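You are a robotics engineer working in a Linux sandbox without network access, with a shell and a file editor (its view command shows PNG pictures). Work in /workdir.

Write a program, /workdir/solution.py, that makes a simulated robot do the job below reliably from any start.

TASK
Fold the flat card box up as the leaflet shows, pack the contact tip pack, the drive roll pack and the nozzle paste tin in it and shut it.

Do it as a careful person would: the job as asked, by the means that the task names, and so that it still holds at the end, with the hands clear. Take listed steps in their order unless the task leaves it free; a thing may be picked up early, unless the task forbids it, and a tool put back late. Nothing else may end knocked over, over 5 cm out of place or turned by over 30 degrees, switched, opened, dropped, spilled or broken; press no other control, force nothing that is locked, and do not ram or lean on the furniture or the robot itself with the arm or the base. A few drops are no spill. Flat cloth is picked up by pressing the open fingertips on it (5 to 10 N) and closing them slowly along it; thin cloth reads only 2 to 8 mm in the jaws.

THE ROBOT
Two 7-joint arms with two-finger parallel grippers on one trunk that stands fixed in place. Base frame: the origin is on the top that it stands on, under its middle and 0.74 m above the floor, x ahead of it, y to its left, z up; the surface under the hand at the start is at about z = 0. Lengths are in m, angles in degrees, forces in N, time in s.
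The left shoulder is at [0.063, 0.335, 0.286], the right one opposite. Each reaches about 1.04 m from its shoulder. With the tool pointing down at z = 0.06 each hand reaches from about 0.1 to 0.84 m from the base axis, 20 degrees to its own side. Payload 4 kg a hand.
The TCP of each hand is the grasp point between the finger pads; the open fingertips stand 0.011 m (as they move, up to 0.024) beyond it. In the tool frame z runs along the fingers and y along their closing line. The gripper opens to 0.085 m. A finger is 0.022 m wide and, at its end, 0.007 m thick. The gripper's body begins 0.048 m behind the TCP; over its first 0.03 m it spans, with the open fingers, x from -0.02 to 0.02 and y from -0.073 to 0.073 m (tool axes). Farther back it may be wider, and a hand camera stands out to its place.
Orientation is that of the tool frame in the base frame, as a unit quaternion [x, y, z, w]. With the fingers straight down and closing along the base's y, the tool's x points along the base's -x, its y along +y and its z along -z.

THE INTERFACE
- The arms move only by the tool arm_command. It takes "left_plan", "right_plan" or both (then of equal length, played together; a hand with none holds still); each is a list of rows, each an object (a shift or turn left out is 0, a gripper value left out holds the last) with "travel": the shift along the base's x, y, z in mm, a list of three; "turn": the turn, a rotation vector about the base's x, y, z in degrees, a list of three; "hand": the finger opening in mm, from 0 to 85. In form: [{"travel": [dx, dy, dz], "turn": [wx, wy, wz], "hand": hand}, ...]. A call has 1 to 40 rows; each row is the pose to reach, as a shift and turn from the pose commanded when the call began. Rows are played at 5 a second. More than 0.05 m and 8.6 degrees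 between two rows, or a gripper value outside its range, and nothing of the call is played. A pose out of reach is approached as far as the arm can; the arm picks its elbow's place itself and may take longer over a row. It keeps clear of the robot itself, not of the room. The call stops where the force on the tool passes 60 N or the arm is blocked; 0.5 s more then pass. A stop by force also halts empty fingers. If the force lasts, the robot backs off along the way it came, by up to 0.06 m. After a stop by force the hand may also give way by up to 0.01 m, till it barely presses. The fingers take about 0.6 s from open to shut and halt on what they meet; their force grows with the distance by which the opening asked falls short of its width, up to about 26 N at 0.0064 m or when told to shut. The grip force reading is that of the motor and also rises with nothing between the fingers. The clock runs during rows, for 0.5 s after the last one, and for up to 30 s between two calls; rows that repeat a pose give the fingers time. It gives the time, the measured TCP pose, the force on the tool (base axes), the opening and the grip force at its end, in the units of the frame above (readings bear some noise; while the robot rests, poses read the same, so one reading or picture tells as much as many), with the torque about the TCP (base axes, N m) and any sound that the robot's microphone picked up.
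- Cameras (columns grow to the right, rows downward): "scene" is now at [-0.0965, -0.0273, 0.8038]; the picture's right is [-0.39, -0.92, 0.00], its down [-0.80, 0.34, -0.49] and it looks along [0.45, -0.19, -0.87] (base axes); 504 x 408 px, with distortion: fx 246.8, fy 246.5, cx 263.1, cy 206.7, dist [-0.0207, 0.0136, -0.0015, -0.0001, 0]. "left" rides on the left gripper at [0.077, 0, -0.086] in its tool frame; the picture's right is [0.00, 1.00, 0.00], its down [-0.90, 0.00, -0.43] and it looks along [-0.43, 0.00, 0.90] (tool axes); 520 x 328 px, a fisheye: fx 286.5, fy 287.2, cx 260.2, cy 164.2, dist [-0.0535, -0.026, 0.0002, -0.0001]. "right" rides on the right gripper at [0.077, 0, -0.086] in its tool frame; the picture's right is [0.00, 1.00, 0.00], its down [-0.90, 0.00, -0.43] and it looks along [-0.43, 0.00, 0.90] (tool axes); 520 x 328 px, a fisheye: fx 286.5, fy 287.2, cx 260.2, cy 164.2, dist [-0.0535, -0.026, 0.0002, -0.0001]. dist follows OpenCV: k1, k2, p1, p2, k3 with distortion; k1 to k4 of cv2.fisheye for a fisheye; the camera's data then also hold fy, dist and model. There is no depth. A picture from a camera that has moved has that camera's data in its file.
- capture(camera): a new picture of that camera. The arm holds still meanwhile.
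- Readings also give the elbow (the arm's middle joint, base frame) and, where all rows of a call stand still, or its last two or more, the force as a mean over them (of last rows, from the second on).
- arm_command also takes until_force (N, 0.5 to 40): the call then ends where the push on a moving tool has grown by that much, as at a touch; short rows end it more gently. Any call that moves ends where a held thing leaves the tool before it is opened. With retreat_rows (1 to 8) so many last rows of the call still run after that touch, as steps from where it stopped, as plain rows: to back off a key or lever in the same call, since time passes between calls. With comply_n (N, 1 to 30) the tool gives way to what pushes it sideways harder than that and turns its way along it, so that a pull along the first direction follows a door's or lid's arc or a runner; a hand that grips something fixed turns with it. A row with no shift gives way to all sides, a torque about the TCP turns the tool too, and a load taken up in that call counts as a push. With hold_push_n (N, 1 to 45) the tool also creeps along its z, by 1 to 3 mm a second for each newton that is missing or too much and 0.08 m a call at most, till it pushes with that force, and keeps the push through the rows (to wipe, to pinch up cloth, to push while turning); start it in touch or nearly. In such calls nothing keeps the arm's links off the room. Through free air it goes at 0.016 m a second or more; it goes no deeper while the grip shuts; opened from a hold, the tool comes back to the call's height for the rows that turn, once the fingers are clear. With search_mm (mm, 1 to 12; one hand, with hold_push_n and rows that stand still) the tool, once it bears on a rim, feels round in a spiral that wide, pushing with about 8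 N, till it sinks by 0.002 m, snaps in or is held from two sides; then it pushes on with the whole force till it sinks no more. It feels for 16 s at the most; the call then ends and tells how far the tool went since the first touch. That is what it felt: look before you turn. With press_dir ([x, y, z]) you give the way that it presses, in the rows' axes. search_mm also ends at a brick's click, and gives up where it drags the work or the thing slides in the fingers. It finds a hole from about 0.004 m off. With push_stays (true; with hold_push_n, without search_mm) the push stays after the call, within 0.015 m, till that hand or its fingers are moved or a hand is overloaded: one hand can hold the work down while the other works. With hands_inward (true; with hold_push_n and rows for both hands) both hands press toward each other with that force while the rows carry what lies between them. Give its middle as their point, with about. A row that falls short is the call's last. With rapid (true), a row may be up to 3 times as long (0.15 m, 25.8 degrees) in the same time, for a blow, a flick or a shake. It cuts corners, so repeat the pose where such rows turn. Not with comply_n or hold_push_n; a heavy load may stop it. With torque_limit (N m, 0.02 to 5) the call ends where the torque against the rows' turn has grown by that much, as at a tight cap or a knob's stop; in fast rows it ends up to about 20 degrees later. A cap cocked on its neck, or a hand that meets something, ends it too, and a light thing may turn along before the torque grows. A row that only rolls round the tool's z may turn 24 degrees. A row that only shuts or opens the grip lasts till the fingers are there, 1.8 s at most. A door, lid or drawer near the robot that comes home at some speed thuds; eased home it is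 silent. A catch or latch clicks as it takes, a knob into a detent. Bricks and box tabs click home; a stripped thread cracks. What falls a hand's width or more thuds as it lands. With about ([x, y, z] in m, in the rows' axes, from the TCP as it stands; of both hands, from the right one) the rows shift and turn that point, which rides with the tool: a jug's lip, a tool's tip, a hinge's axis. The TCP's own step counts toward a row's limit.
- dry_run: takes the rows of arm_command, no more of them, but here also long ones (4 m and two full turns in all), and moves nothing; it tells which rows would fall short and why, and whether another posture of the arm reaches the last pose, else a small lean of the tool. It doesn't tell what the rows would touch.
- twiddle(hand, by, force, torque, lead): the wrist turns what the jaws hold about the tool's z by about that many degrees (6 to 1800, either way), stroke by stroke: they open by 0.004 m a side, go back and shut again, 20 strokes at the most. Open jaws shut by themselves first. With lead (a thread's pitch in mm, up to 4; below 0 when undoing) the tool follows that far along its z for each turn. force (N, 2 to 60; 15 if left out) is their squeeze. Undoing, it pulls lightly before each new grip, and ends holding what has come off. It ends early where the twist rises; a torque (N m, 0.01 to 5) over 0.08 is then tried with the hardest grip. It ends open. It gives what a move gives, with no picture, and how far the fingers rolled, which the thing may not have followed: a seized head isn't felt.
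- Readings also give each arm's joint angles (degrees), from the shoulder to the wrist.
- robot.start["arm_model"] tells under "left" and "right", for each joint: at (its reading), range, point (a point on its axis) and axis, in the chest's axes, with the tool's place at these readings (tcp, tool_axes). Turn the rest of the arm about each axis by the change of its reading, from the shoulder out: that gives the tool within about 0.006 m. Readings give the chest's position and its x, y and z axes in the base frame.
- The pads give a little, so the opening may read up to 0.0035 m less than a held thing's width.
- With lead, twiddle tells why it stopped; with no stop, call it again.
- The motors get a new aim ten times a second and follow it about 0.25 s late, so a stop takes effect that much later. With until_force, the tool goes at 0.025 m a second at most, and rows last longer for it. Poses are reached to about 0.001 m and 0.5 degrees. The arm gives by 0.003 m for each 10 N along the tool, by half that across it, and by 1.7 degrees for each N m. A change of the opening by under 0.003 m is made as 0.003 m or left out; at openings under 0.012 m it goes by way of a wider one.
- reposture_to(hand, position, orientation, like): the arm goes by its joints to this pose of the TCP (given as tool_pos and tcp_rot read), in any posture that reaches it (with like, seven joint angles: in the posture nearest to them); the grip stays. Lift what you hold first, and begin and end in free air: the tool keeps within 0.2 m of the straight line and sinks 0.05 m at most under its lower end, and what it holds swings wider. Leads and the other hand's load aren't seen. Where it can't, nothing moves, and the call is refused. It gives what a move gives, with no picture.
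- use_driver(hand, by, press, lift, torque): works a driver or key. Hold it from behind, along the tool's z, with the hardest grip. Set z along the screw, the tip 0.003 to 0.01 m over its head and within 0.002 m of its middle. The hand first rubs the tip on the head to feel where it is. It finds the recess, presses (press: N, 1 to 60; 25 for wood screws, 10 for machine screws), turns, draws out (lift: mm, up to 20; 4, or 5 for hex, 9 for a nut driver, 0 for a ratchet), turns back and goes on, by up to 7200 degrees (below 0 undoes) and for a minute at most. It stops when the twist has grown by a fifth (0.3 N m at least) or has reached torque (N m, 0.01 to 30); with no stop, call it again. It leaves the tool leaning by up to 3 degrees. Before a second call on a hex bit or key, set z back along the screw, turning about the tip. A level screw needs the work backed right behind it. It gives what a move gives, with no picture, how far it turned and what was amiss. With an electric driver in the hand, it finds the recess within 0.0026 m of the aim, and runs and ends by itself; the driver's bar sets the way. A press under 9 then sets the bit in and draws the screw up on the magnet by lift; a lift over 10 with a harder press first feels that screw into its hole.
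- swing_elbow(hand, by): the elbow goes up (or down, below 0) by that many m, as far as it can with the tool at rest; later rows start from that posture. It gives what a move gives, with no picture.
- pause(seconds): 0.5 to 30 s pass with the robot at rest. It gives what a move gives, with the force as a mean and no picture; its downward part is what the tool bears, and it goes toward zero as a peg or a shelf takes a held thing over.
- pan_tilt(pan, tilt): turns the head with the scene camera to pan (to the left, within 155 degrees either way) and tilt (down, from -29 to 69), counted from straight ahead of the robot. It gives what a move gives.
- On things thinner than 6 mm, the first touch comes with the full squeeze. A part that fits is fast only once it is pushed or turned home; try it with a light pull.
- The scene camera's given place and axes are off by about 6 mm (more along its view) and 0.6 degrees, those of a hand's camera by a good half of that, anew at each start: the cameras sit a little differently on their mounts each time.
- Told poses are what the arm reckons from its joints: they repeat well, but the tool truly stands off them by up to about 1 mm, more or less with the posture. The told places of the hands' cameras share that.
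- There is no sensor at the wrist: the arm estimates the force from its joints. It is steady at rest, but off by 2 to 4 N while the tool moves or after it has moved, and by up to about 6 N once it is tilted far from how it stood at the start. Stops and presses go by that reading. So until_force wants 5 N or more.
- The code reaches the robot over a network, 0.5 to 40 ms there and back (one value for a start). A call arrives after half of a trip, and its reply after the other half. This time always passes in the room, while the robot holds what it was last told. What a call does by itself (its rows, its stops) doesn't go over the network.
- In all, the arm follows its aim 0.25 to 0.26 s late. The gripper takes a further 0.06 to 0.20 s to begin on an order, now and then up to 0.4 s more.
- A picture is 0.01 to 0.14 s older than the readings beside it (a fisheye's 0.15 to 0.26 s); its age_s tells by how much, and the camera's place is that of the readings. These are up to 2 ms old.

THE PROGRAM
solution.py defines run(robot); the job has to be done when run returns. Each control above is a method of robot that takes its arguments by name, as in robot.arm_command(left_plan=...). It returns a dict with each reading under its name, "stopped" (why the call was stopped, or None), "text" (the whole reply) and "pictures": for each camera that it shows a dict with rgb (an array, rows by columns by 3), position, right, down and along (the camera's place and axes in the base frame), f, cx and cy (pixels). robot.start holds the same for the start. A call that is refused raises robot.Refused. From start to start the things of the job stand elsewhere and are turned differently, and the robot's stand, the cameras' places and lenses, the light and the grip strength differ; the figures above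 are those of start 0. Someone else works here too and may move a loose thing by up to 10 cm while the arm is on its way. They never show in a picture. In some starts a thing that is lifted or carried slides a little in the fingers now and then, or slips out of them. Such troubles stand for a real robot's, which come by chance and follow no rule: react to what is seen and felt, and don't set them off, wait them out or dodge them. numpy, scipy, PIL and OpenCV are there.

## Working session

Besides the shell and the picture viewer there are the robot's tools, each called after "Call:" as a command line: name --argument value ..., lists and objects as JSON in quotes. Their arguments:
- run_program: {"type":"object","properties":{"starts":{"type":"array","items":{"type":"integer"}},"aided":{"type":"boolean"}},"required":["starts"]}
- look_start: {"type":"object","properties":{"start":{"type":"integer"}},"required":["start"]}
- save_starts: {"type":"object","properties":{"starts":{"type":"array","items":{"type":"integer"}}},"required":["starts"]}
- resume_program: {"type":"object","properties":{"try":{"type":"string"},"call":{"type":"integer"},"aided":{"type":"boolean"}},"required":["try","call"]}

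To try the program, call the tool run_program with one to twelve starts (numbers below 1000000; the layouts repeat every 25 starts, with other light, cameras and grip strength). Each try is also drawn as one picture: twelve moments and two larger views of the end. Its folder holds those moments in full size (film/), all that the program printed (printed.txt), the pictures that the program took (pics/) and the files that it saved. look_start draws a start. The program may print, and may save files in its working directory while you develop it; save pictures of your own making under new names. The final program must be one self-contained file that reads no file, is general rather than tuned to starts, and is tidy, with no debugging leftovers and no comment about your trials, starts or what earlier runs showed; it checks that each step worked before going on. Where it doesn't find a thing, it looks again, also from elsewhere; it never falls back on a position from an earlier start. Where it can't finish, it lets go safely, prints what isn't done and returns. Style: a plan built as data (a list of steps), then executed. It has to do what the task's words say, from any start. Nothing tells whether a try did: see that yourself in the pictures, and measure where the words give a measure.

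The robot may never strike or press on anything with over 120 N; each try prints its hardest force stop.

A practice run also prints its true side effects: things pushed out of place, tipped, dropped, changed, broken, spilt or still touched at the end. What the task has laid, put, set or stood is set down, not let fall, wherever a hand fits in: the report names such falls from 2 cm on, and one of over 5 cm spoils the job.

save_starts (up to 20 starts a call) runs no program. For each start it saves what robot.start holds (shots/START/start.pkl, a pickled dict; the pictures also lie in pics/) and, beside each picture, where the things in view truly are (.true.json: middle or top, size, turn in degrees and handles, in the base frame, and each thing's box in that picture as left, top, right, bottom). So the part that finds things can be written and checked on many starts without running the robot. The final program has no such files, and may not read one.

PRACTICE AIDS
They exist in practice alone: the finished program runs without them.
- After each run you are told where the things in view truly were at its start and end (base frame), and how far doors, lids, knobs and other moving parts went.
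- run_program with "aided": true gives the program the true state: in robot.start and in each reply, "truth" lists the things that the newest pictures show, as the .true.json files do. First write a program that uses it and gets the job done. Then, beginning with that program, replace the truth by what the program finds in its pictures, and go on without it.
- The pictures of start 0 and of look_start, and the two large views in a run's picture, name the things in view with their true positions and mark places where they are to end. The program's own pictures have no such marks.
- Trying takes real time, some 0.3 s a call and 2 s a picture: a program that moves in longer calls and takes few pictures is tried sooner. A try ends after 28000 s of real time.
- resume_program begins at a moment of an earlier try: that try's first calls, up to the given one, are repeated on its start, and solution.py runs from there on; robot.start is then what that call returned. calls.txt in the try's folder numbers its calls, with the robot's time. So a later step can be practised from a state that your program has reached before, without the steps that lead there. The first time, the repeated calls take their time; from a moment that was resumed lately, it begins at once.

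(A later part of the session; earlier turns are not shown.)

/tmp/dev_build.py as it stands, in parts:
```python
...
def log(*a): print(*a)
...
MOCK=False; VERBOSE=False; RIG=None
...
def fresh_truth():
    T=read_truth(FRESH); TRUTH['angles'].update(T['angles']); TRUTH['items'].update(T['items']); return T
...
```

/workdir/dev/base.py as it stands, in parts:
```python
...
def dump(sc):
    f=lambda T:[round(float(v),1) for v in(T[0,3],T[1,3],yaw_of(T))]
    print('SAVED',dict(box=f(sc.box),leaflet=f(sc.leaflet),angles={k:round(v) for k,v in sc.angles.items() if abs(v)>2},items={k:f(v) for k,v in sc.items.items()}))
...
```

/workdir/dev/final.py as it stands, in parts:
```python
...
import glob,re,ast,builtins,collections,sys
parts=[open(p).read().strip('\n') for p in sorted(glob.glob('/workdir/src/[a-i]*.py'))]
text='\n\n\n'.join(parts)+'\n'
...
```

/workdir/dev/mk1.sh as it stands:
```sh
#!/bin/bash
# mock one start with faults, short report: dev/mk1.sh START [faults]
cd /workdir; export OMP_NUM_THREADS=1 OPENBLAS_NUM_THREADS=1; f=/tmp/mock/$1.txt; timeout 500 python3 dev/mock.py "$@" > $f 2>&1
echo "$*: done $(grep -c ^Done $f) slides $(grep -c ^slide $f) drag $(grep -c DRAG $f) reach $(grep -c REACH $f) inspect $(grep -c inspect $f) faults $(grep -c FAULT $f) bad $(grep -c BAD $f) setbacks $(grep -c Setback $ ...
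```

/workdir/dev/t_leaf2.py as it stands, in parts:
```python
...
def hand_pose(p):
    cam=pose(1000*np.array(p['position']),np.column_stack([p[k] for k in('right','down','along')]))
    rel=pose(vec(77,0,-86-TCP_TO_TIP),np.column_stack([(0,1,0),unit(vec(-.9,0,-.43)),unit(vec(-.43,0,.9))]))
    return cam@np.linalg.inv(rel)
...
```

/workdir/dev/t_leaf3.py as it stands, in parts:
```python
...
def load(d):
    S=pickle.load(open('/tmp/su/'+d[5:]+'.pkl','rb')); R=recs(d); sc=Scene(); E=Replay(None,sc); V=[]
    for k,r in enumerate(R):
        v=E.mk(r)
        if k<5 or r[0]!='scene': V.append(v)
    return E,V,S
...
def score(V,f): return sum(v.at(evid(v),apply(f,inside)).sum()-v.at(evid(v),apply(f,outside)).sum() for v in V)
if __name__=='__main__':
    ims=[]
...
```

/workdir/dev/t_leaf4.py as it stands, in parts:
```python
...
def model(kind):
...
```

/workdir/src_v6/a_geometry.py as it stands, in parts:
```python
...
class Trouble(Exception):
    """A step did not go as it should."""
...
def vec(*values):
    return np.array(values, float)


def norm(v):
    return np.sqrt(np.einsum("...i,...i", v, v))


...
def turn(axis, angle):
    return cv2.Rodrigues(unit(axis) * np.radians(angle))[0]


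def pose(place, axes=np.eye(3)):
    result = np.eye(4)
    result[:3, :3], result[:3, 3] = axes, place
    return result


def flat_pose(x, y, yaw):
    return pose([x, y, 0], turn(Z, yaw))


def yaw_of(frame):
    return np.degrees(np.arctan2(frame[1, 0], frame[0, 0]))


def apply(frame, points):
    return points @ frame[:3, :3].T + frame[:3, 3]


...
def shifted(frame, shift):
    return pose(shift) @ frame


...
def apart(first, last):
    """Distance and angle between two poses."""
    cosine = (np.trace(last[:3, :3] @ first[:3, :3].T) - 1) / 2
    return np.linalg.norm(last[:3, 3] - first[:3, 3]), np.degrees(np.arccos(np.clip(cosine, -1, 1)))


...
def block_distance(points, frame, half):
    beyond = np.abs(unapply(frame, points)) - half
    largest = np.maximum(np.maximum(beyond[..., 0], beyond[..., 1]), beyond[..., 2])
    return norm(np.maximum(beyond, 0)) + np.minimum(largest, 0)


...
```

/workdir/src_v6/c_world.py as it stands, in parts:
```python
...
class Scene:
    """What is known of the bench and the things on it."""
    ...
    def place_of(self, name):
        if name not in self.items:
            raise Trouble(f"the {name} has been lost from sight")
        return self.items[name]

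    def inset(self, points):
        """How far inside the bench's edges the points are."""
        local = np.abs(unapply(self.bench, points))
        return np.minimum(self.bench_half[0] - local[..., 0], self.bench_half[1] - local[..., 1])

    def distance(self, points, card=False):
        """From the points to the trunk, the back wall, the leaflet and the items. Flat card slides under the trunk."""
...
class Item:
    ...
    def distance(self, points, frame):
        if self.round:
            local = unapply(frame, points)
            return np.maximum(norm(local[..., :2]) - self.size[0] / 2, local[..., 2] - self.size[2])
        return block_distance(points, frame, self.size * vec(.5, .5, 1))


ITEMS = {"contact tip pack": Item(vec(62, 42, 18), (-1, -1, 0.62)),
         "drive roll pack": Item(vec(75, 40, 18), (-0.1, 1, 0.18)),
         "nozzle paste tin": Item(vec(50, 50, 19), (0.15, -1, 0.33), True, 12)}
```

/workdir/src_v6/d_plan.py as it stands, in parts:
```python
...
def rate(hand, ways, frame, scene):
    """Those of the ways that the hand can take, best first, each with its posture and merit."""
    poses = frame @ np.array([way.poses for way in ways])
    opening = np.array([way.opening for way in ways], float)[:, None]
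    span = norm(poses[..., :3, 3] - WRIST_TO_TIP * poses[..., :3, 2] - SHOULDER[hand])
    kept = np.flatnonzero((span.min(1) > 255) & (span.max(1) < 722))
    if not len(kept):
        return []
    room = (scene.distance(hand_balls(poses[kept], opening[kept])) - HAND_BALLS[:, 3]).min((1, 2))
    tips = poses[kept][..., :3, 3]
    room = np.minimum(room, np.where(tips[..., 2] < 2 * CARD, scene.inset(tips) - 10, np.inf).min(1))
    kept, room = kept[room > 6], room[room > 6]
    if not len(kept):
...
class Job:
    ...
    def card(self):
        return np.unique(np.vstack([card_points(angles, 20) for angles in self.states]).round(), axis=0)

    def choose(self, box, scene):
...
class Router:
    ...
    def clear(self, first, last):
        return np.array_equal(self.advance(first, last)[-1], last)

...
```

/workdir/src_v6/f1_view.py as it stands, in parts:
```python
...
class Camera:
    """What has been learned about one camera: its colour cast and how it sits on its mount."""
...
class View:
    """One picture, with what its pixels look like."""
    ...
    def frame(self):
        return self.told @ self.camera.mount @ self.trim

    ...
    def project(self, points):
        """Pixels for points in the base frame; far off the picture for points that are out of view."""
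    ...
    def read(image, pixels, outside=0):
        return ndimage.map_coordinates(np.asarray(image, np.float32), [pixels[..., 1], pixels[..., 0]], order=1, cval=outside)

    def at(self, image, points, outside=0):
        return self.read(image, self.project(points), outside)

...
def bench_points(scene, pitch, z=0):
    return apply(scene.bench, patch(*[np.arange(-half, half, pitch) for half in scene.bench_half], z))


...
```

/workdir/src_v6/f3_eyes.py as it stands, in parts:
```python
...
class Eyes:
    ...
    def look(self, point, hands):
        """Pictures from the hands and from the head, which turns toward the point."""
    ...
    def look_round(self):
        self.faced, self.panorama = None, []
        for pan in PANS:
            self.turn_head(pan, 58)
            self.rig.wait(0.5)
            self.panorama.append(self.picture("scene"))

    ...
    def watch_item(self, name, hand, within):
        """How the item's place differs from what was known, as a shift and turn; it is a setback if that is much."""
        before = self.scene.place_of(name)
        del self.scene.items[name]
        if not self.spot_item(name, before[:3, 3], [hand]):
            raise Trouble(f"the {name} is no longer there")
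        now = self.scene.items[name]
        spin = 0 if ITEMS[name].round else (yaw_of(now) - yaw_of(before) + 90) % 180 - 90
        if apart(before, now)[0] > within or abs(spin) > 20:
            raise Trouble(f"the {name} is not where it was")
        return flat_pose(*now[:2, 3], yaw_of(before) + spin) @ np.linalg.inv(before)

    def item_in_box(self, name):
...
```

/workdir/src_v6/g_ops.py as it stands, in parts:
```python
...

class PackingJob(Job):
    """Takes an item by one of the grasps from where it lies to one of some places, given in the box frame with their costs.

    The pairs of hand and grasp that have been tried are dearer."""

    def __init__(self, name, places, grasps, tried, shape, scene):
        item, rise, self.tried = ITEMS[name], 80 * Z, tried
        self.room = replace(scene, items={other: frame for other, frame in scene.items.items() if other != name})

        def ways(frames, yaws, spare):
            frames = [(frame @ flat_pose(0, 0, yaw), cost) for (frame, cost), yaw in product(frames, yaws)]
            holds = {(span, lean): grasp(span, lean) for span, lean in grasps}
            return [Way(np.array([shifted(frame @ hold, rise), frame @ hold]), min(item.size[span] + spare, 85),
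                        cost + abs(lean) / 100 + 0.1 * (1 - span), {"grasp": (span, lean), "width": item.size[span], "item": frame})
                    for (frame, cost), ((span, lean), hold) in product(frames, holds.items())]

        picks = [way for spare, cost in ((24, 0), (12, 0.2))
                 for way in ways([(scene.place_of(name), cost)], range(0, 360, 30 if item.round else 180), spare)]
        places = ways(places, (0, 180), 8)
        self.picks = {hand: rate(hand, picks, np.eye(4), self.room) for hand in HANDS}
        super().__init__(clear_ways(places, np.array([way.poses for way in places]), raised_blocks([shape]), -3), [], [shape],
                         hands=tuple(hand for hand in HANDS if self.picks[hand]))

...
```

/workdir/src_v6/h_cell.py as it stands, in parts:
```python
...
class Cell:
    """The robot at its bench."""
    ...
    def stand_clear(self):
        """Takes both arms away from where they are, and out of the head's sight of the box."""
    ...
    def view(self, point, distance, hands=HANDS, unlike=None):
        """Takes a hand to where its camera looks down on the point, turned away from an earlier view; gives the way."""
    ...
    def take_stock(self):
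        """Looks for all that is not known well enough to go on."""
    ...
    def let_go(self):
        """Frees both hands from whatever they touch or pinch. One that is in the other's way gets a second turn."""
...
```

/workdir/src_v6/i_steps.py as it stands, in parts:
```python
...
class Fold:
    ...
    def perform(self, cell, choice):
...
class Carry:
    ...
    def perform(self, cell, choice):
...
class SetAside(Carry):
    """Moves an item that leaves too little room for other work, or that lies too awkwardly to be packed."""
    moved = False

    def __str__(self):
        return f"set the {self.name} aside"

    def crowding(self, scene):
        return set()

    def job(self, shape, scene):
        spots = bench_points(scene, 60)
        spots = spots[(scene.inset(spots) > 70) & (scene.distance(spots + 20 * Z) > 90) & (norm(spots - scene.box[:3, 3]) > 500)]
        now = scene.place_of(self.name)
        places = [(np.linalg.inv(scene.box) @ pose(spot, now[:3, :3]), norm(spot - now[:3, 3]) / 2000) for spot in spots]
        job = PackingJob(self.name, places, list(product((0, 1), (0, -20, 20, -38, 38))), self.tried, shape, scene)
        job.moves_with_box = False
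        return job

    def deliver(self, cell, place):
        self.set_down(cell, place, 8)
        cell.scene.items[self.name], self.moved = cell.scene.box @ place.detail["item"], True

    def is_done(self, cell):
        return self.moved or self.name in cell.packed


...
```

```bash
cd /workdir && cat dev/mk.sh dev/r.py; grep -n "^def \|^class " dev/debug.py; grep -A14 "^def log_items\|^def log_picture\|^def save_state\|^def restore" dev/debug.py | cut -c1-200
```

```text
#!/bin/bash
# dev build (real eyes, logs errors against truth when aided): dev/mk.sh [extra files]
cd /workdir; cat src/[a-i]*.py dev/debug.py "$@" > solution.py
def _run(robot):
    global RIG
    cell,plan=restore(robot,FOLDER); RIG=cell.rig
    execute(cell,plan[:STAGES])
FOLDER,STAGES='079_start116',1
6:def log(*a): print(*a)
7:def wrap(a): return (a+180)%360-180
8:def cpu(): return f'cpu {time.process_time():.0f}'
10:def log_reply(rig,o):
18:def log_stride(rig,h,q):
22:def log_fit(tr,match,change): tr.match=match
23:def log_bear(rig,h,further,force):
28:def short(k): return k if isinstance(k,str) else 'RL'[k[1]<0]+('' if len(k)<3 else 'bf'[k[2]<0])+k[0]
29:def read_truth(T):
40:def peek(tag,only=('back','lid','flap','wing')):
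45:def print(*a,**k):
51:def save_state(cell,plan):
55:def restore(robot,folder):
68:def run(robot):
73:def log_picture(eyes,camera,reply):
80:def log_leads(eyes,leads,fit): eyes.leads=leads; eyes.tracker.match=fit.match
81:def fresh_truth():
83:def log_box(eyes,tag):
90:def log_items(eyes,found):
def save_state(cell,plan):
    e=cell.eyes
    with open(MOCK+'.pkl' if MOCK else 'states.pkl','ab') as f: pickle.dump(dict(clock=cell.rig.reading['clock'],scene=cell.scene.__dict__,shape=cell.shape,packed=cell.packed,plan=[[str(s) for s in st
        eyes={k:getattr(e,k,None) for k in('loose','unseen','lost','handled','last_seen')},spread=hasattr(e,'tracker') and e.tracker.spread,cams=hasattr(e,'tracker') and {k:c.__dict__ for k,c in e.tra
def restore(robot,folder):
    global LOUD; LOUD=True
    S=[]
    with open('/workdir/runs/'+folder+'/states.pkl','rb') as f:
        while True:
            try: S.append(pickle.load(f))
            except EOFError: break
    s=[s for s in S if s['clock']<=robot.start['clock']+.05][-1]; cell=Cell(robot); cell.scene.__dict__.update(s['scene']); cell.shape,cell.packed=s['shape'],s['packed']
    cell.eyes.__dict__.update(s['eyes']); cell.eyes.tracker.spread=s['spread']; cell.first_looks=[]; cell.eyes.panorama=[None]
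    for k,c in s['cams'].items(): cell.eyes.tracker.cameras[k].__dict__.update(c)
    names=sum(s['plan'],[]); plan=[[x for x in st if str(x) in names] for st in make_plan()]
    return cell,[st for st in plan if st]
_run=run
def run(robot):
    try: _run(robot)
--
def log_picture(eyes,camera,reply):
    global RIG; RIG=eyes.rig; t=reply.get('truth',[]); FRESH.extend(t)
    if MOCK: return
    pic=dict(reply['pictures'][camera]); pic['rgb']=cv2.imencode('.png',pic['rgb'])[1]; e=eyes
    with open('looks.pkl','ab') as f:
        pickle.dump(dict(n=LOOK[0],cam=camera,pic=pic,truth=t,reading={k:v for k,v in e.rig.reading.items() if k not in('pictures','truth','text','arm_model')},scene=e.scene.__dict__,
            eyes={k:getattr(e,k) for k in('loose','unseen')},spread=e.tracker.spread,cams={k:c.__dict__ for k,c in e.tracker.cameras.items()}),f)
def log_leads(eyes,leads,fit): eyes.leads=leads; eyes.tracker.match=fit.match
def fresh_truth():
    T=read_truth(FRESH); TRUTH['angles'].update(T['angles']); TRUTH['items'].update(T['items']); return T
def log_box(eyes,tag):
    T=fresh_truth(); sc=eyes.scene; out=[]; FRESH.clear()
    if 'box' in T and sc.box is not None: out.append(f"err {unapply(T['box'],sc.box[:3,3])[:2]} {wrap(yaw_of(sc.box)-yaw_of(T['box'])):.1f}"+(f" TILT {T['tilt']}" if T['tilt']>2 else ''))
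    for k in CREASES:
        a=sc.angles.get(k,0); t=T['angles'].get(k)
--
def log_items(eyes,found):
    fresh_truth(); T=TRUTH
    if found: log('  items',LOOK[0],*[n[:3]+(f" {apart(f,T['items'][n])[0]:.1f}/{0 if ITEMS[n].round else (yaw_of(f)-yaw_of(T['items'][n])+90)%180-90:.0f}" if n in T['items'] else f' {f[:2,3]}') for n
    if found: LOOK[0]+=1
```

```bash
cd /workdir && python3 - <<'E'
import re
def sub(f,a,b):
    s=open(f).read(); assert s.count(a)==1,(f,a,s.count(a)); open(f,'w').write(s.replace(a,b))
sub('src/c_world.py','''local[..., 2] - self.size[2])
        return block_distance(points, frame, self.size * vec(.5, .5, 1))
''','''np.abs(local[..., 2]) - self.size[2])
        return block_distance(points, frame, self.size * vec(.5, .5, 1))

    def on_edge(self):
        """Its frames when it stands on an edge, with its middle over the origin."""
        length, width, height = self.size / 2
        return [pose([0, height, width], turn(X, 90)), pose([-height, 0, length], turn(Y, 90))][:2 - self.round]

    def turned_over(self):
        return pose(self.size[2] * Z, turn(X, 180))

    def likeness(self, frame, model):
        """Of the frames in which it fills the same space as in this one, that which is turned least from the model."""
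        return min((frame @ flip @ flat_pose(0, 0, yaw) for flip in (np.eye(4), self.turned_over())
                    for yaw in range(0, 360, 2 if self.round else 180)), key=lambda same: apart(model, same)[1])
''')
sub('src/f3_eyes.py','''        now = self.scene.items[name]
        spin = 0 if ITEMS[name].round else (yaw_of(now) - yaw_of(before) + 90) % 180 - 90
        if apart(before, now)[0] > within or abs(spin) > 20:
            raise Trouble(f"the {name} is not where it was")
        return flat_pose(*now[:2, 3], yaw_of(before) + spin) @ np.linalg.inv(before)
''','''        now = ITEMS[name].likeness(self.scene.items[name], before)
        if np.any(apart(before, now) > vec(within, 20)):
            raise Trouble(f"the {name} is not where it was")
        return now @ np.linalg.inv(before)
''')
sub('src/g_ops.py','''range(0, 360, 30 if item.round else 180), spare)]
''','''range(0, 360, 30 if item.round else 180), spare)
                 if comes_from_above(way.poses[1])]
''')
sub('src/g_ops.py','''class PackingJob(Job):''','''def comes_from_above(hand_pose):
    """Whether the fingers close on a level line and the camera keeps off the bench."""
    x, y, z = hand_pose[2, :3]
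    return x > -0.65 and abs(y) < 0.1 and z < -0.6


class PackingJob(Job):''')
sub('src/d_plan.py','''each with its posture and merit."""
''','''each with its posture and merit."""
    if not ways:
        return []
''')
sub('src/i_steps.py','''        places = [(np.linalg.inv(scene.box) @ pose(spot, now[:3, :3]), norm''','''        flat = Rotation.from_rotvec(np.cross(now[:3, 2], Z) * np.pi / 2).as_matrix() @ now[:3, :3]
        places = [(np.linalg.inv(scene.box) @ pose(spot, flat), norm''')
sub('src/i_steps.py','''"""Moves an item that leaves too little room for other work, or that lies too awkwardly to be packed."""''','''"""Lays an item flat in a free place, if it leaves too little room for other work or lies too awkwardly to be packed."""''')
E
sed -n 46,56p src/d_plan.py; grep -A14 "^class Job" src/d_plan.py; grep -A12 "^def read_truth" dev/debug.py | cut -c1-220; sed -n 66,72p dev/debug.py
```

```text
    merit = np.where(slack > 0.28, slack - np.abs(SWIVELS)[:, None] / 250 - twist / 900, -9).reshape(len(kept), -1)
    joints = joints.reshape(joints.shape[:2] + (-1, 7))
    rated = [replace(ways[index], hand=hand, joints=joints[k, :, merit[k].argmax()], merit=merit[k].max() - ways[index].toll)
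             for k, index in enumerate(kept) if merit[k].max() > -9]
    return sorted(rated, key=lambda way: -way.merit)


def best_single(ways, frame, scene, hands=HANDS):
    rated = [way for hand in hands for way in rate(hand, ways, frame, scene)[:1]]
    return max(rated, key=lambda way: way.merit, default=None)

class Job:
    """A piece of work on the box: its ways, the holds that go with it and the shapes that the box takes."""
    works: list
    holds: list
    states: list
    footing: np.ndarray = field(default_factory=lambda: FOOTING)
    hands: tuple = HANDS
    moves_with_box: bool = True

    @cached_property
    def card(self):
        return np.unique(np.vstack([card_points(angles, 20) for angles in self.states]).round(), axis=0)

    def choose(self, box, scene):
        raised = self.card[self.card[:, 2] > CARD]
def read_truth(T):
    out=dict(angles={},items={})
    for t in T:
        if 'centre' not in t: continue
        n=t['name']; f=flat_pose(t['centre'][0]*1000,t['centre'][1]*1000,t.get('yaw',0))
        if 'now' in t: out['angles'][TN[n[14:]]]=t['now']
        elif n=='flat card box':
            tilt=t['tilt']; out['tilt']=tilt; out['box']=f@flat_pose(0,-WALL_Y*(1-cos_sin(tilt)[0]),0)
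        elif n=='leaflet': out['leaflet']=f
        elif n in ITEMS: out['items'][n]=f; out[n]=t
    return out
def peek(tag,only=('back','lid','flap','wing')):
    if MOCK: return
    return cell,[st for st in plan if st]
_run=run
def run(robot):
    try: _run(robot)
    except Exception:
        import traceback; print('Traceback '+' | '.join(l.strip() for l in traceback.format_exc().split('\n') if l.strip() and not set(l.strip())<=set('~^'))[-420:])
TRUTH=dict(angles={},items={}); FRESH=[]; LOOK=[0]
```

```bash
cd /workdir && cat > dev/x_lies.py <<'E'


def keep(cell,name,tag,views):
    T=fresh_truth(); FRESH.clear()
    rec=dict(name=name,tag=tag,frame=cell.scene.items.get(name),truth=T.get(name),scene=cell.scene.__dict__,
             views=[dict(pic={**v.lens,'rgb':cv2.imencode('.png',v.lens['rgb'])[1]},hidden=np.packbits(v.hidden),cam=v.camera.__dict__) for v in views])
    if not MOCK:
        with open('lies.pkl','ab') as f: pickle.dump(rec,f)
    t=T.get(name); f=cell.scene.items.get(name)
    log('   ',tag,name[:3],t and np.round(np.array(t['centre'])*1000),None if f is None else apply(f,ITEMS[name].size[2]/2*Z).round())
    if t and f is not None and tag[-1]!='H':
        f=f.copy(); f[:2,3]+=np.array(t['centre'][:2])*1000-apply(f,ITEMS[name].size[2]/2*Z)[:2]; cell.scene.items[name]=f
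def pictures(cell,name,tag,head=False):
    rng=np.random.default_rng(int(cell.rig.reading['clock'])); way=None
    for off in (0,70,130):
        p=cell.scene.items[name][:3,3]*vec(1,1,0); aim=p+turn(Z,rng.uniform(0,360))@(off*X)
        way=cell.view(aim,330,unlike=way)
        if way: FRESH.clear(); keep(cell,name,tag,cell.eyes.look(aim,[way.hand]))
    if head:
        cell.stand_clear(); FRESH.clear(); cell.eyes.look_round(); keep(cell,name,tag+'H',cell.eyes.panorama)
class StandUp(SetAside):
    lie=0
    def job(self,shape,scene):
        spots=bench_points(scene,60)
        spots=spots[(scene.inset(spots)>130)&(scene.distance(spots+20*Z)>90)&(norm(spots-scene.box[:3,3])>380)]
        now=scene.place_of(self.name)
        places=[(np.linalg.inv(scene.box)@flat_pose(*spot[:2],yaw)@ITEMS[self.name].on_edge()[self.lie],norm(spot-now[:3,3])/2000) for spot in spots for yaw in range(0,360,45)]
        job=PackingJob(self.name,places,list(product((0,1),(-38,38))),self.tried,shape,scene)
        job.works=[w for w in job.works if comes_from_above(w.poses[1])]
        for w in job.works: w.poses[0]=shifted(w.poses[1],80*Z)
        job.moves_with_box=False
        return job
def carry_out(cell,step):
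    choice=step.job(cell.shape,cell.scene).choose(cell.scene.box,cell.scene)
    if not choice.work: raise Trouble('no way')
    log('  carry',type(step).__name__,step.name,choice.work.hand,choice.work.detail['grasp'],round(choice.merit,2))
    step.perform(cell,choice)
def _run(robot):
    global RIG
    cell=Cell(robot); RIG=cell.rig
    cell.take_stock(); real=cell.eyes.watch_item; odd={}
    def watch(name,hand,within):
        if name not in odd: return real(name,hand,within)
        before=cell.scene.items[name]; FRESH.clear(); keep(cell,name,odd[name]+'W',cell.eyes.look(before[:3,3],[hand]))
        return cell.scene.items[name]@np.linalg.inv(before)
    cell.eyes.watch_item=watch
    k=int(abs(cell.scene.box[0,3]))%2
    for name,lie in (('nozzle paste tin',0),('contact tip pack',k),('drive roll pack',1-k)):
        try:
            step=StandUp(name); step.lie=lie; carry_out(cell,step); odd[name]=f'edge{lie}'
            pictures(cell,name,odd[name],True)
            cell.scene.items[name]=cell.scene.items[name]@ITEMS[name].turned_over()
            carry_out(cell,SetAside(name)); odd[name]='over'
            pictures(cell,name,'over',True)
            if ITEMS[name].round:
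                carry_out(cell,SetAside(name)); pictures(cell,name,'over',True)
        except (Trouble,ValueError) as e:
            log('setback',name,e); cell.let_go()
E
export OMP_NUM_THREADS=1 OPENBLAS_NUM_THREADS=1; cat dev/allmock.sh; sed -n 1,200p dev/mock.py | cut -c1-190 | grep -n -i "item\|held" | head -40
```

```text
#!/bin/bash
# dev/allmock.sh "STARTS" [faults]
S=${1:-$(seq 0 24)}; shift; echo $S | tr ' ' '\n' | xargs -P2 -I{} /workdir/dev/mk1.sh {} "$@"
7:globals().update({k:v for k,v in G.items() if not k.startswith('__') and k not in('print','run')})
10:W=Scene(); HELD={}; FLAGS=set()
17:    elif t['name'] in ITEMS: W.items[t['name']]=fr
21:for n in ITEMS:
22:    while n not in W.items:
24:        if W.distance(p[None]+9*Z)[0]>60 and W.inset(p)>60: W.items[n]=flat_pose(*p[:2],rng.uniform(0,180))
25:COL=dict(zip(ITEMS,[(30,70,200),(30,150,60),(220,50,50)]))
46:    for n,p in PANELS.items(): prism(W.box@F[n],p.outline,0,3,(205,176,133))
47:    for n,f in W.items.items():
48:        it=ITEMS[n]; prism(f,item_points(it,0,0) if it.round else sq*it.size/2,it.bright_from,it.size[2],COL[n])
56:TNAME={v:k for k,v in G.get('TN',{}).items()}
58:    T=[dict(name=n,centre=f[:3,3]/1000,yaw=yaw_of(f),tilt=0) for n,f in [('flat card box',W.box),*W.items.items()]]
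68:        s.start=pickle.load(open(f'/workdir/shots/{n}/start.pkl','rb')); s.st={k:v for k,v in s.start.items()}; s.n=0; s.t=0; s.pt=s.start['head pan, tilt']; s.moves=0
79:        if h in HELD: W.items[HELD[h][0]]=T@HELD[h][1]
81:        n=HELD.pop(h)[0]; f=W.items[n]; W.items[n]=pose([*f[:2,3],3*(W.box_distance(f[None,:3,3]*vec(1,1,0)+4*Z)[0]<2)],turn(Z,yaw_of(f))); s.st[h+'_finger_force']=0
83:        if w==0 and h not in HELD and 'fold' not in FLAGS and s.st[h+'_gripper_width']>.045:
84:            for n,f in W.items.items():
85:                if norm(f[:3,3]-s.tip(h)[:3,3])<20: HELD[h]=(n,np.linalg.inv(s.tip(h))@f); s.st[h+'_finger_force']=26; s.span=int(abs(f[:3,0]@s.tip(h)[:3,1])<.7)
86:        if w>0 and h in HELD: s.drop(h)
87:        s.st[h+'_gripper_width']=(ITEMS[HELD[h][0]].size[s.span] if h in HELD else w or 2.9*('flap' in FLAGS and s.tip(h)[2,3]>15))/1000
100:        if hand in HELD: P=forward(hand,np.linspace(s.st[hand+'_joint angles'],like,12))[0][:,:3,3]; print('   carry inset',W.inset(P).min().round(),'top',P[:,2].max().round())
102:        if hand in HELD and rng.random()<float(FAULTS.get('slip',0)): print('FAULT slip',HELD[hand][0]); s.drop(hand); s.st[hand+'_gripper_width']=0
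104:            inside={n:np.linalg.inv(W.box)@f for n,f in W.items.items() if np.abs(unapply(W.box,f[:3,3])).max()<80}; V=replace(W,items={n:f for n,f in W.items.items() if n not in inside})
105:            W.box=shove(W.box,lambda b:V.distance(apply(b,card_points(W.angles)),card=True).min()>5 and W.inset(apply(b,FOOTING)).min()>20); W.items.update({n:W.box@f for n,f in inside.items
106:        for n,f in W.items.items():
107:            if rng.random()<float(FAULTS.get('item',0)) and W.box_distance(f[None,:3,3])[0]>10 and f[2,3]<1:
108:                V=replace(W,items={k:x for k,x in W.items.items() if k!=n}); W.items[n]=shove(f,lambda g:min(V.distance(g[None,:3,3]+9*Z)[0],V.box_distance(g[None,:3,3])[0],V.inset(g[:3,3]))
135:        W.angles.update({k:v+rng.uniform(-1,2) for k,v in s.result.items()}); W.box=W.box@flat_pose(*rng.normal(0,1.5,2),rng.normal(0,.5))
141:        for n,f in W.items.items():
142:            if np.abs(unapply(W.box,f[:3,3])).max()<80: W.items[n]=b@np.linalg.inv(W.box)@f
147:    print('mock ok',m.n,'calls',round(m.t),'s; cpu',round(time.time()-t),'inside',sum(np.abs(unapply(W.box,f[:3,3])).max()<70 for f in W.items.values()))
```

```bash
cd /workdir && dev/mk.sh dev/x_lies.py && python3 -c "import ast;ast.parse(open('solution.py').read())"; sed -n 45,50p dev/debug.py | cut -c1-200
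```

```text
def print(*a,**k):
    if MOCK: return _print(*a,**k)
    with open('log.txt','a') as f: _print(*a,file=f)
    if LOUD or str(a[0]).startswith(('Setback','Traceback','Once more')) or (str(a[0]).startswith('Not done') and not SAID): _print(*a)
    if str(a[0]).startswith('Not done'): SAID.append(1)
LOUD=False; SAID=[]
```

Call:
run_program --starts '[110,212,134,5003]' --aided true

```text
start 110: the program ran to its end; ended at 201 s after 127 calls; force stops 0; side effects: none; picture: runs/105_start110/film.png
truly, at the start (base frame, m): flat card box middle [0.27, -0.39, 0.002], turned 70.0 degrees; contact tip pack middle [0.36, -0.639, 0.009], turned 122.0 degrees; flat card box inside top [0.269, -0.389, 0.003], turned 70.0 degrees; drive roll pack middle [0.469, -0.545, 0.009], turned -60.0 degrees; nozzle paste tin middle [0.459, -0.68, 0.01], turned -27.0 degrees; leaflet middle [0.546, -0.211, 0.133], turned -66.0 degrees; flat card box inner wall middle [0.423, -0.445, 0.002], turned to -0.0 degrees (shut 90.0, open 0.0); flat card box wall top middle [0.395, -0.435, 0.002], turned to -0.0 degrees (shut 90.0, open 0.0); flat card box front wall middle [0.367, -0.425, 0.002], turned to -0.0 degrees (shut 90.0, open 0.0); flat card box left front ear middle [0.328, -0.531, 0.002], turned to -0.0 degrees (shut 90.0, open 0.0); flat card box right front ear middle [0.405, -0.318, 0.002], turned to -0.0 degrees (shut 90.0, open 0.0); flat card box left side middle [0.232, -0.496, 0.002], turned to -0.0 degrees (shut 90.0, open 0.0); flat card box right side middle [0.309, -0.283, 0.002], turned to -0.0 degrees (shut 90.0, open 0.0); flat card box back wall middle [0.173, -0.355, 0.002], turned to -0.0 degrees (shut 90.0, open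 0.0); flat card box left back ear middle [0.135, -0.461, 0.002], turned to 0.0 degrees (shut 90.0, open 0.0); flat card box right back ear middle [0.212, -0.249, 0.002], turned to 0.0 degrees (shut 90.0, open 0.0)
truly, at the end (base frame, m): flat card box middle [0.27, -0.39, 0.002], turned 70.0 degrees; contact tip pack middle [0.36, -0.639, 0.009], turned 122.0 degrees; flat card box inside top [0.269, -0.389, 0.003], turned 70.0 degrees; drive roll pack middle [0.58, -0.697, 0.02], turned 45.0 degrees; nozzle paste tin middle [0.475, -0.757, 0.01], turned -23.0 degrees; leaflet middle [0.546, -0.211, 0.133], turned -66.0 degrees; flat card box right back ear middle [0.212, -0.249, 0.002], turned to 0.0 degrees (shut 90.0, open 0.0); flat card box right side middle [0.309, -0.283, 0.002], turned to -0.0 degrees (shut 90.0, open 0.0); flat card box left lid wing middle [0.043, -0.416, 0.002], turned to 0.0 degrees (shut 90.0, open 0.0); flat card box right lid wing middle [0.113, -0.224, 0.002], turned to 0.0 degrees (shut 90.0, open 0.0)
truly, parts that move: flat card box inner wall turns from 90 (shut) to 0 (open) degrees: -0 at the start, -0 to -0 on the way, -0 at the end; flat card box wall top turns from 90 (shut) to 0 (open) degrees: -0 at the start, -0 to -0 on the way, -0 at the end; flat card box front wall turns from 90 (shut) to 0 (open) degrees: -0 at the start, -0 to -0 on the way, -0 at the end; flat card box left front ear turns from 90 (shut) to 0 (open) degrees: -0 at the start, -0 to -0 on the way, -0 at the end; flat card box right front ear turns from 90 (shut) to 0 (open) degrees: -0 at the start, -0 to -0 on the way, -0 at the end; flat card box left side turns from 90 (shut) to 0 (open) degrees: -0 at the start, -0 to -0 on the way, -0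 at the end; flat card box right side turns from 90 (shut) to 0 (open) degrees: -0 at the start, -0 to -0 on the way, -0 at the end; flat card box back wall turns from 90 (shut) to 0 (open) degrees: -0 at the start, -0 to -0 on the way, -0 at the end

start 212: the program ran to its end; ended at 277 s after 178 calls; force stops 0; side effects: none; picture: runs/105_start212/film.png
truly, at the start (base frame, m): flat card box middle [0.281, -0.35, 0.002], turned 39.0 degrees; contact tip pack middle [0.43, -0.714, 0.009], turned -146.0 degrees; flat card box inside top [0.28, -0.348, 0.003], turned 39.0 degrees; drive roll pack middle [0.393, -0.583, 0.009], turned -179.0 degrees; nozzle paste tin middle [0.612, -0.625, 0.01], turned -98.0 degrees; leaflet middle [0.491, -0.062, 0.133], turned -47.0 degrees; flat card box inner wall middle [0.384, -0.476, 0.002], turned to -0.0 degrees (shut 90.0, open 0.0); flat card box wall top middle [0.365, -0.453, 0.002], turned to -0.0 degrees (shut 90.0, open 0.0); flat card box left front ear middle [0.258, -0.5, 0.002], turned to -0.0 degrees (shut 90.0, open 0.0); flat card box front wall middle [0.346, -0.43, 0.002], turned to -0.0 degrees (shut 90.0, open 0.0); flat card box right back ear middle [0.305, -0.199, 0.002], turned to 0.0 degrees (shut 90.0, open 0.0); flat card box right side middle [0.369, -0.278, 0.002], turned to -0.0 degrees (shut 90.0, open 0.0); flat card box right front ear middle [0.434, -0.358, 0.002], turned to -0.0 degrees (shut 90.0, open 0.0); flat card box right lid wing middle [0.232, -0.126, 0.002], turned to 0.0 degrees (shut 90.0, open 0.0); flat card box left side middle [0.193, -0.421, 0.002], turned to -0.0 degrees (shut 90.0, open 0.0)
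truly, at the end (base frame, m): flat card box middle [0.281, -0.35, 0.002], turned 39.0 degrees; contact tip pack middle [0.563, -0.637, 0.021], turned 45.0 degrees; flat card box inside top [0.28, -0.348, 0.003], turned 39.0 degrees; drive roll pack middle [0.394, -0.583, 0.009], turned -177.0 degrees; nozzle paste tin middle [0.648, -0.467, 0.025], turned -106.0 degrees; flat card box inner wall middle [0.384, -0.476, 0.002], turned to -0.0 degrees (shut 90.0, open 0.0); flat card box wall top middle [0.365, -0.453, 0.002], turned to -0.0 degrees (shut 90.0, open 0.0); flat card box front wall middle [0.346, -0.43, 0.002], turned to -0.0 degrees (shut 90.0, open 0.0); flat card box left front ear middle [0.258, -0.5, 0.002], turned to -0.0 degrees (shut 90.0, open 0.0); flat card box right front ear middle [0.434, -0.358, 0.002], turned to -0.0 degrees (shut 90.0, open 0.0); flat card box left side middle [0.193, -0.421, 0.002], turned to -0.0 degrees (shut 90.0, open 0.0); leaflet middle [0.491, -0.062, 0.133], turned -47.0 degrees; flat card box right side middle [0.369, -0.278, 0.002], turned to -0.0 degrees (shut 90.0, open 0.0); flat card box back wall middle [0.216, -0.269, 0.002], turned to -0.0 degrees (shut 90.0, open 0.0); flat card box left back ear middle [0.129, -0.341, 0.002], turned to 0.0 degrees (shut 90.0, open 0.0); flat card box right back ear middle [0.305, -0.199, 0.002], turned to 0.0 degrees (shut 90.0, open 0.0)
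truly, parts that move: flat card box inner wall turns from 90 (shut) to 0 (open) degrees: -0 at the start, -0 to -0 on the way, -0 at the end; flat card box wall top turns from 90 (shut) to 0 (open) degrees: -0 at the start, -0 to -0 on the way, -0 at the end; flat card box left front ear turns from 90 (shut) to 0 (open) degrees: -0 at the start, -0 to -0 on the way, -0 at the end; flat card box front wall turns from 90 (shut) to 0 (open) degrees: -0 at the start, -0 to -0 on the way, -0 at the end; flat card box right back ear turns from 90 (shut) to 0 (open) degrees: 0 at the start, 0 to 0 on the way, 0 at the end; flat card box right side turns from 90 (shut) to 0 (open) degrees: -0 at the start, -0 to -0 on the way, -0 at the end; flat card box right front ear turns from 90 (shut) to 0 (open) degrees: -0 at the start, -0 to -0 on the way, -0 at the end; flat card box right lid wing turns from 90 (shut) to 0 (open) degrees: 0 at the start, 0 to 0 on the way, 0 at the end

start 134: the program ran to its end; ended at 622 s after 355 calls; force stops 0; side effects: none; picture: runs/105_start134/film.png
truly, at the start (base frame, m): flat card box middle [0.184, -0.057, 0.002], turned -174.0 degrees; contact tip pack middle [0.215, 0.224, 0.009], turned -176.0 degrees; flat card box inside top [0.184, -0.059, 0.003], turned -174.0 degrees; drive roll pack middle [0.036, 0.155, 0.009], turned 165.0 degrees; nozzle paste tin middle [0.269, 0.147, 0.01], turned -27.0 degrees; flat card box left side middle [0.297, -0.045, 0.002], turned to -0.0 degrees (shut 90.0, open 0.0); flat card box left back ear middle [0.308, -0.147, 0.002], turned to 0.0 degrees (shut 90.0, open 0.0); flat card box left front ear middle [0.285, 0.057, 0.002], turned to -0.0 degrees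 (shut 90.0, open 0.0); flat card box left lid wing middle [0.308, -0.249, 0.002], turned to 0.0 degrees (shut 90.0, open 0.0); flat card box back wall middle [0.195, -0.16, 0.002], turned to -0.0 degrees (shut 90.0, open 0.0); flat card box front wall middle [0.173, 0.045, 0.002], turned to -0.0 degrees (shut 90.0, open 0.0); flat card box wall top middle [0.17, 0.075, 0.002], turned to -0.0 degrees (shut 90.0, open 0.0); flat card box lid middle [0.206, -0.257, 0.002], turned to 0.0 degrees (shut 90.0, open 0.0); flat card box inner wall middle [0.167, 0.104, 0.002], turned to -0.0 degrees (shut 90.0, open 0.0)
truly, at the end (base frame, m): 
truly, parts that move: flat card box left side turns from 90 (shut) to 0 (open) degrees: -0 at the start, -0 to -0 on the way, -0 at the end; flat card box left back ear turns from 90 (shut) to 0 (open) degrees: 0 at the start, 0 to 0 on the way, 0 at the end; flat card box left front ear turns from 90 (shut) to 0 (open) degrees: -0 at the start, -0 to -0 on the way, -0 at the end; flat card box left lid wing turns from 90 (shut) to 0 (open) degrees: 0 at the start, 0 to 0 on the way, 0 at the end; flat card box back wall turns from 90 (shut) to 0 (open) degrees: -0 at the start, -0 to -0 on the way, -0 at the end; flat card box front wall turns from 90 (shut) to 0 (open) degrees: -0 at the start, -0 to -0 on the way, -0 at the end; flat card box wall top turns from 90 (shut) to 0 (open) degrees: -0 at the start, -0 to -0 on the way, -0 at the end; flat card box lid turns from 90 (shut) to 0 (open) degrees: 0 at the start, 0 to 0 on the way, 0 at the end

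start 5003: the program ran to its end; ended at 239 s after 152 calls; force stops 0; side effects: none; picture: runs/105_start5003/film.png
truly, at the start (base frame, m): flat card box middle [0.212, -0.255, 0.002], turned 54.0 degrees; contact tip pack middle [0.249, -0.542, 0.009], turned 168.0 degrees; flat card box inside top [0.211, -0.254, 0.003], turned 54.0 degrees; drive roll pack middle [0.441, -0.374, 0.009], turned 118.0 degrees; nozzle paste tin middle [0.384, -0.522, 0.01], turned 131.0 degrees; leaflet middle [0.496, -0.1, 0.133], turned -51.0 degrees; flat card box inner wall middle [0.344, -0.35, 0.002], turned to -0.0 degrees (shut 90.0, open 0.0); flat card box wall top middle [0.32, -0.333, 0.002], turned to -0.0 degrees (shut 90.0, open 0.0); flat card box right side middle [0.278, -0.163, 0.002], turned to -0.0 degrees (shut 90.0, open 0.0); flat card box left front ear middle [0.229, -0.406, 0.002], turned to -0.0 degrees (shut 90.0, open 0.0); flat card box right front ear middle [0.361, -0.223, 0.002], turned to -0.0 degrees (shut 90.0, open 0.0); flat card box front wall middle [0.296, -0.315, 0.002], turned to -0.0 degrees (shut 90.0, open 0.0); flat card box right back ear middle [0.195, -0.103, 0.002], turned to 0.0 degrees (shut 90.0, open 0.0); flat card box right lid wing middle [0.106, -0.052, 0.002], turned to 0.0 degrees (shut 90.0, open 0.0); flat card box left side middle [0.146, -0.347, 0.002], turned to -0.0 degrees (shut 90.0, open 0.0); flat card box back wall middle [0.128, -0.194, 0.002], turned to -0.0 degrees (shut 90.0, open 0.0)
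truly, at the end (base frame, m): flat card box middle [0.212, -0.255, 0.002], turned 54.0 degrees; contact tip pack middle [0.249, -0.542, 0.009], turned 168.0 degrees; flat card box inside top [0.211, -0.254, 0.003], turned 54.0 degrees; drive roll pack middle [0.604, -0.445, 0.038], turned 5.0 degrees; nozzle paste tin middle [0.523, -0.614, 0.024], turned 67.0 degrees; leaflet middle [0.496, -0.1, 0.133], turned -51.0 degrees; flat card box left front ear middle [0.229, -0.406, 0.002], turned to -0.0 degrees (shut 90.0, open 0.0); flat card box inner wall middle [0.344, -0.35, 0.002], turned to -0.0 degrees (shut 90.0, open 0.0); flat card box wall top middle [0.32, -0.333, 0.002], turned to -0.0 degrees (shut 90.0, open 0.0); flat card box front wall middle [0.296, -0.315, 0.002], turned to -0.0 degrees (shut 90.0, open 0.0); flat card box right side middle [0.278, -0.163, 0.002], turned to -0.0 degrees (shut 90.0, open 0.0); flat card box left side middle [0.146, -0.347, 0.002], turned to -0.0 degrees (shut 90.0, open 0.0); flat card box right back ear middle [0.195, -0.103, 0.002], turned to 0.0 degrees (shut 90.0, open 0.0)
truly, parts that move: flat card box inner wall turns from 90 (shut) to 0 (open) degrees: -0 at the start, -0 to -0 on the way, -0 at the end; flat card box wall top turns from 90 (shut) to 0 (open) degrees: -0 at the start, -0 to -0 on the way, -0 at the end; flat card box right side turns from 90 (shut) to 0 (open) degrees: -0 at the start, -0 to -0 on the way, -0 at the end; flat card box left front ear turns from 90 (shut) to 0 (open) degrees: -0 at the start, -0 to -0 on the way, -0 at the end; flat card box right front ear turns from 90 (shut) to 0 (open) degrees: -0 at the start, -0 to -0 on the way, -0 at the end; flat card box front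 wall turns from 90 (shut) to 0 (open) degrees: -0 at the start, -0 to -0 on the way, -0 at the end; flat card box right back ear turns from 90 (shut) to 0 (open) degrees: 0 at the start, 0 to 0 on the way, 0 at the end; flat card box right lid wing turns from 90 (shut) to 0 (open) degrees: 0 at the start, 0 to 0 on the way, 0 at the end
```

```bash
cd /workdir && for s in 110 212 134 5003; do echo == $s; grep -E "carry|setback|edge|over" runs/105_start$s/log.txt | cut -c1-110 | awk '{k=$1" "$2; if(k!=p || $1=="carry" || $1=="setback") print; p=k}'; done; cat > dev/lies.py <<'E'
import pickle,glob,sys,os,numpy as np,cv2
os.environ.setdefault('MOCK','/tmp/lies')
src=''.join(open(f).read() for f in sorted(glob.glob('/workdir/src/[a-i]*.py')))
exec(src)
def records(pattern='/workdir/runs/1*/lies.pkl'):
    for fn in sorted(glob.glob(pattern)):
        with open(fn,'rb') as f:
            while True:
                try: r=pickle.load(f)
                except EOFError: break
                r['run']=fn.split('/')[-2]; yield r
def views_of(r):
    scene=Scene(**r['scene']); out=[]
    for v in r['views']:
        cam=Camera(v['cam']['columns']); cam.__dict__.update({k:np.copy(x) if isinstance(x,np.ndarray) else x for k,x in v['cam'].items()})
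        pic={**v['pic'],'rgb':cv2.imdecode(v['pic']['rgb'],1)}
        w=View(cam,pic,scene,np.zeros((0,3)),np.zeros(0)); w.hidden=np.unpackbits(v['hidden'])[:w.light.size].reshape(w.light.shape)>0
        w.shown=1-w.hidden.astype(np.float32); w.kind=(w.card.astype(np.float32)-w.table)*w.shown; out.append(w)
    return scene,out
def crop(view,p,half=45,size=130):
    c=view.project(p[None])[0]
    if not(0<c[0]<view.rgb.shape[1] and 0<c[1]<view.rgb.shape[0]): return None
    r=half*view.lens['f']/norm(view.frame[:3,3]-p); s=size/2/r
    return cv2.warpAffine(view.rgb.astype(np.uint8),np.array([[s,0,size/2-s*c[0]],[0,s,size/2-s*c[1]]]),(size,size),flags=cv2.INTER_CUBIC)
if __name__=='__main__':
    tiles=[]
    for k,r in enumerate(records()):
        if not r['truth']: continue
        p=np.array(r['truth']['centre'])*1000; scene,views=views_of(r)
        got=[(v,crop(v,p,55)) for v in views]; got=[(v,t) for v,t in got if t is not None and v.at(v.shown,p[None])[0]>0]
        for v,t in got[:1]:
            cv2.putText(t,f"{k} {r['tag']}",(2,12),0,.42,(255,255,0)); tiles.append(t)
    n=12; tiles+=[np.zeros_like(tiles[0])]*(-len(tiles)%n)
    cv2.imwrite('/workdir/pics/lies.png',np.vstack([np.hstack(tiles[i:i+n]) for i in range(0,len(tiles),n)])[...,::-1])
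E
export OMP_NUM_THREADS=1 OPENBLAS_NUM_THREADS=1; python3 dev/lies.py
```

```text
== 110
  carry StandUp nozzle paste tin right (0, 38) 0.39
setback nozzle paste tin the fingers did not close on the nozzle paste tin
  carry StandUp contact tip pack right (1, 38) 0.44
setback contact tip pack the contact tip pack is not where it was
  carry StandUp drive roll pack right (0, 38) 0.34
    edge0 dri [ 580. -697.   20.] [ 580. -697.   20.]
    edge0H dri [ 580. -697.   20.] [ 580. -697.   20.]
setback drive roll pack no way
== 212
  carry StandUp nozzle paste tin right (0, 38) 0.37
    edge0 noz [ 648. -467.   25.] [ 645. -464.   25.]
    edge0H noz [ 648. -467.   25.] [ 648. -467.   25.]
setback nozzle paste tin no way
  carry StandUp contact tip pack right (0, 38) 0.35
    edge0 con [ 563. -637.   21.] [ 563. -636.   21.]
    edge0H con [ 563. -637.   21.] [ 563. -637.   21.]
setback contact tip pack no way
  carry StandUp drive roll pack right (1, 38) 0.38
setback drive roll pack the arm stopped in row 3 (right hand): the held thing left the tool; the commanded pos
== 134
  carry StandUp nozzle paste tin right (0, 38) 0.23
    edge0 noz [-67. 246.  25.] [-72. 238.  25.]
    edge0H noz [-67. 246.  25.] [-67. 246.  25.]
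  carry SetAside nozzle paste tin left (0, 38) 0.38
    edge0W noz [-67. 246.  25.] [-67. 246.  25.]
    over noz [-71. 417.  10.] [-72. 418.   9.]
    overH noz [-71. 417.  10.] [-71. 417.   9.]
  carry SetAside nozzle paste tin left (1, 20) 0.6
    overW noz [-71. 417.  10.] [-71. 417.   9.]
    over noz [-193.  298.   10.] [-192.  298.    9.]
    overH noz [-193.  298.   10.] [-193.  298.    9.]
  carry StandUp contact tip pack right (1, 38) 0.37
    edge1 con [-72. 238.  31.] [-72. 238.  31.]
    edge1H con [-72. 238.  31.] [-72. 238.  31.]
  carry SetAside contact tip pack left (1, 38) 0.48
    edge1W con [-72. 238.  31.] [-72. 238.  31.]
    over con None [-72. 418.   9.]
    overH con None [-72. 418.   9.]
setback drive roll pack no way
== 5003
  carry StandUp nozzle paste tin right (0, 38) 0.37
    edge0 noz [ 523. -614.   24.] [ 519. -614.   25.]
    edge0H noz [ 523. -614.   24.] [ 523. -614.   25.]
setback nozzle paste tin no way
  carry StandUp contact tip pack right (0, 38) 0.26
setback contact tip pack the contact tip pack is not where it was
  carry StandUp drive roll pack right (1, 38) 0.48
    edge1 dri [ 604. -445.   38.] [ 604. -445.   38.]
    edge1H dri [ 604. -445.   38.] [ 604. -445.   38.]
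setback drive roll pack no way
```

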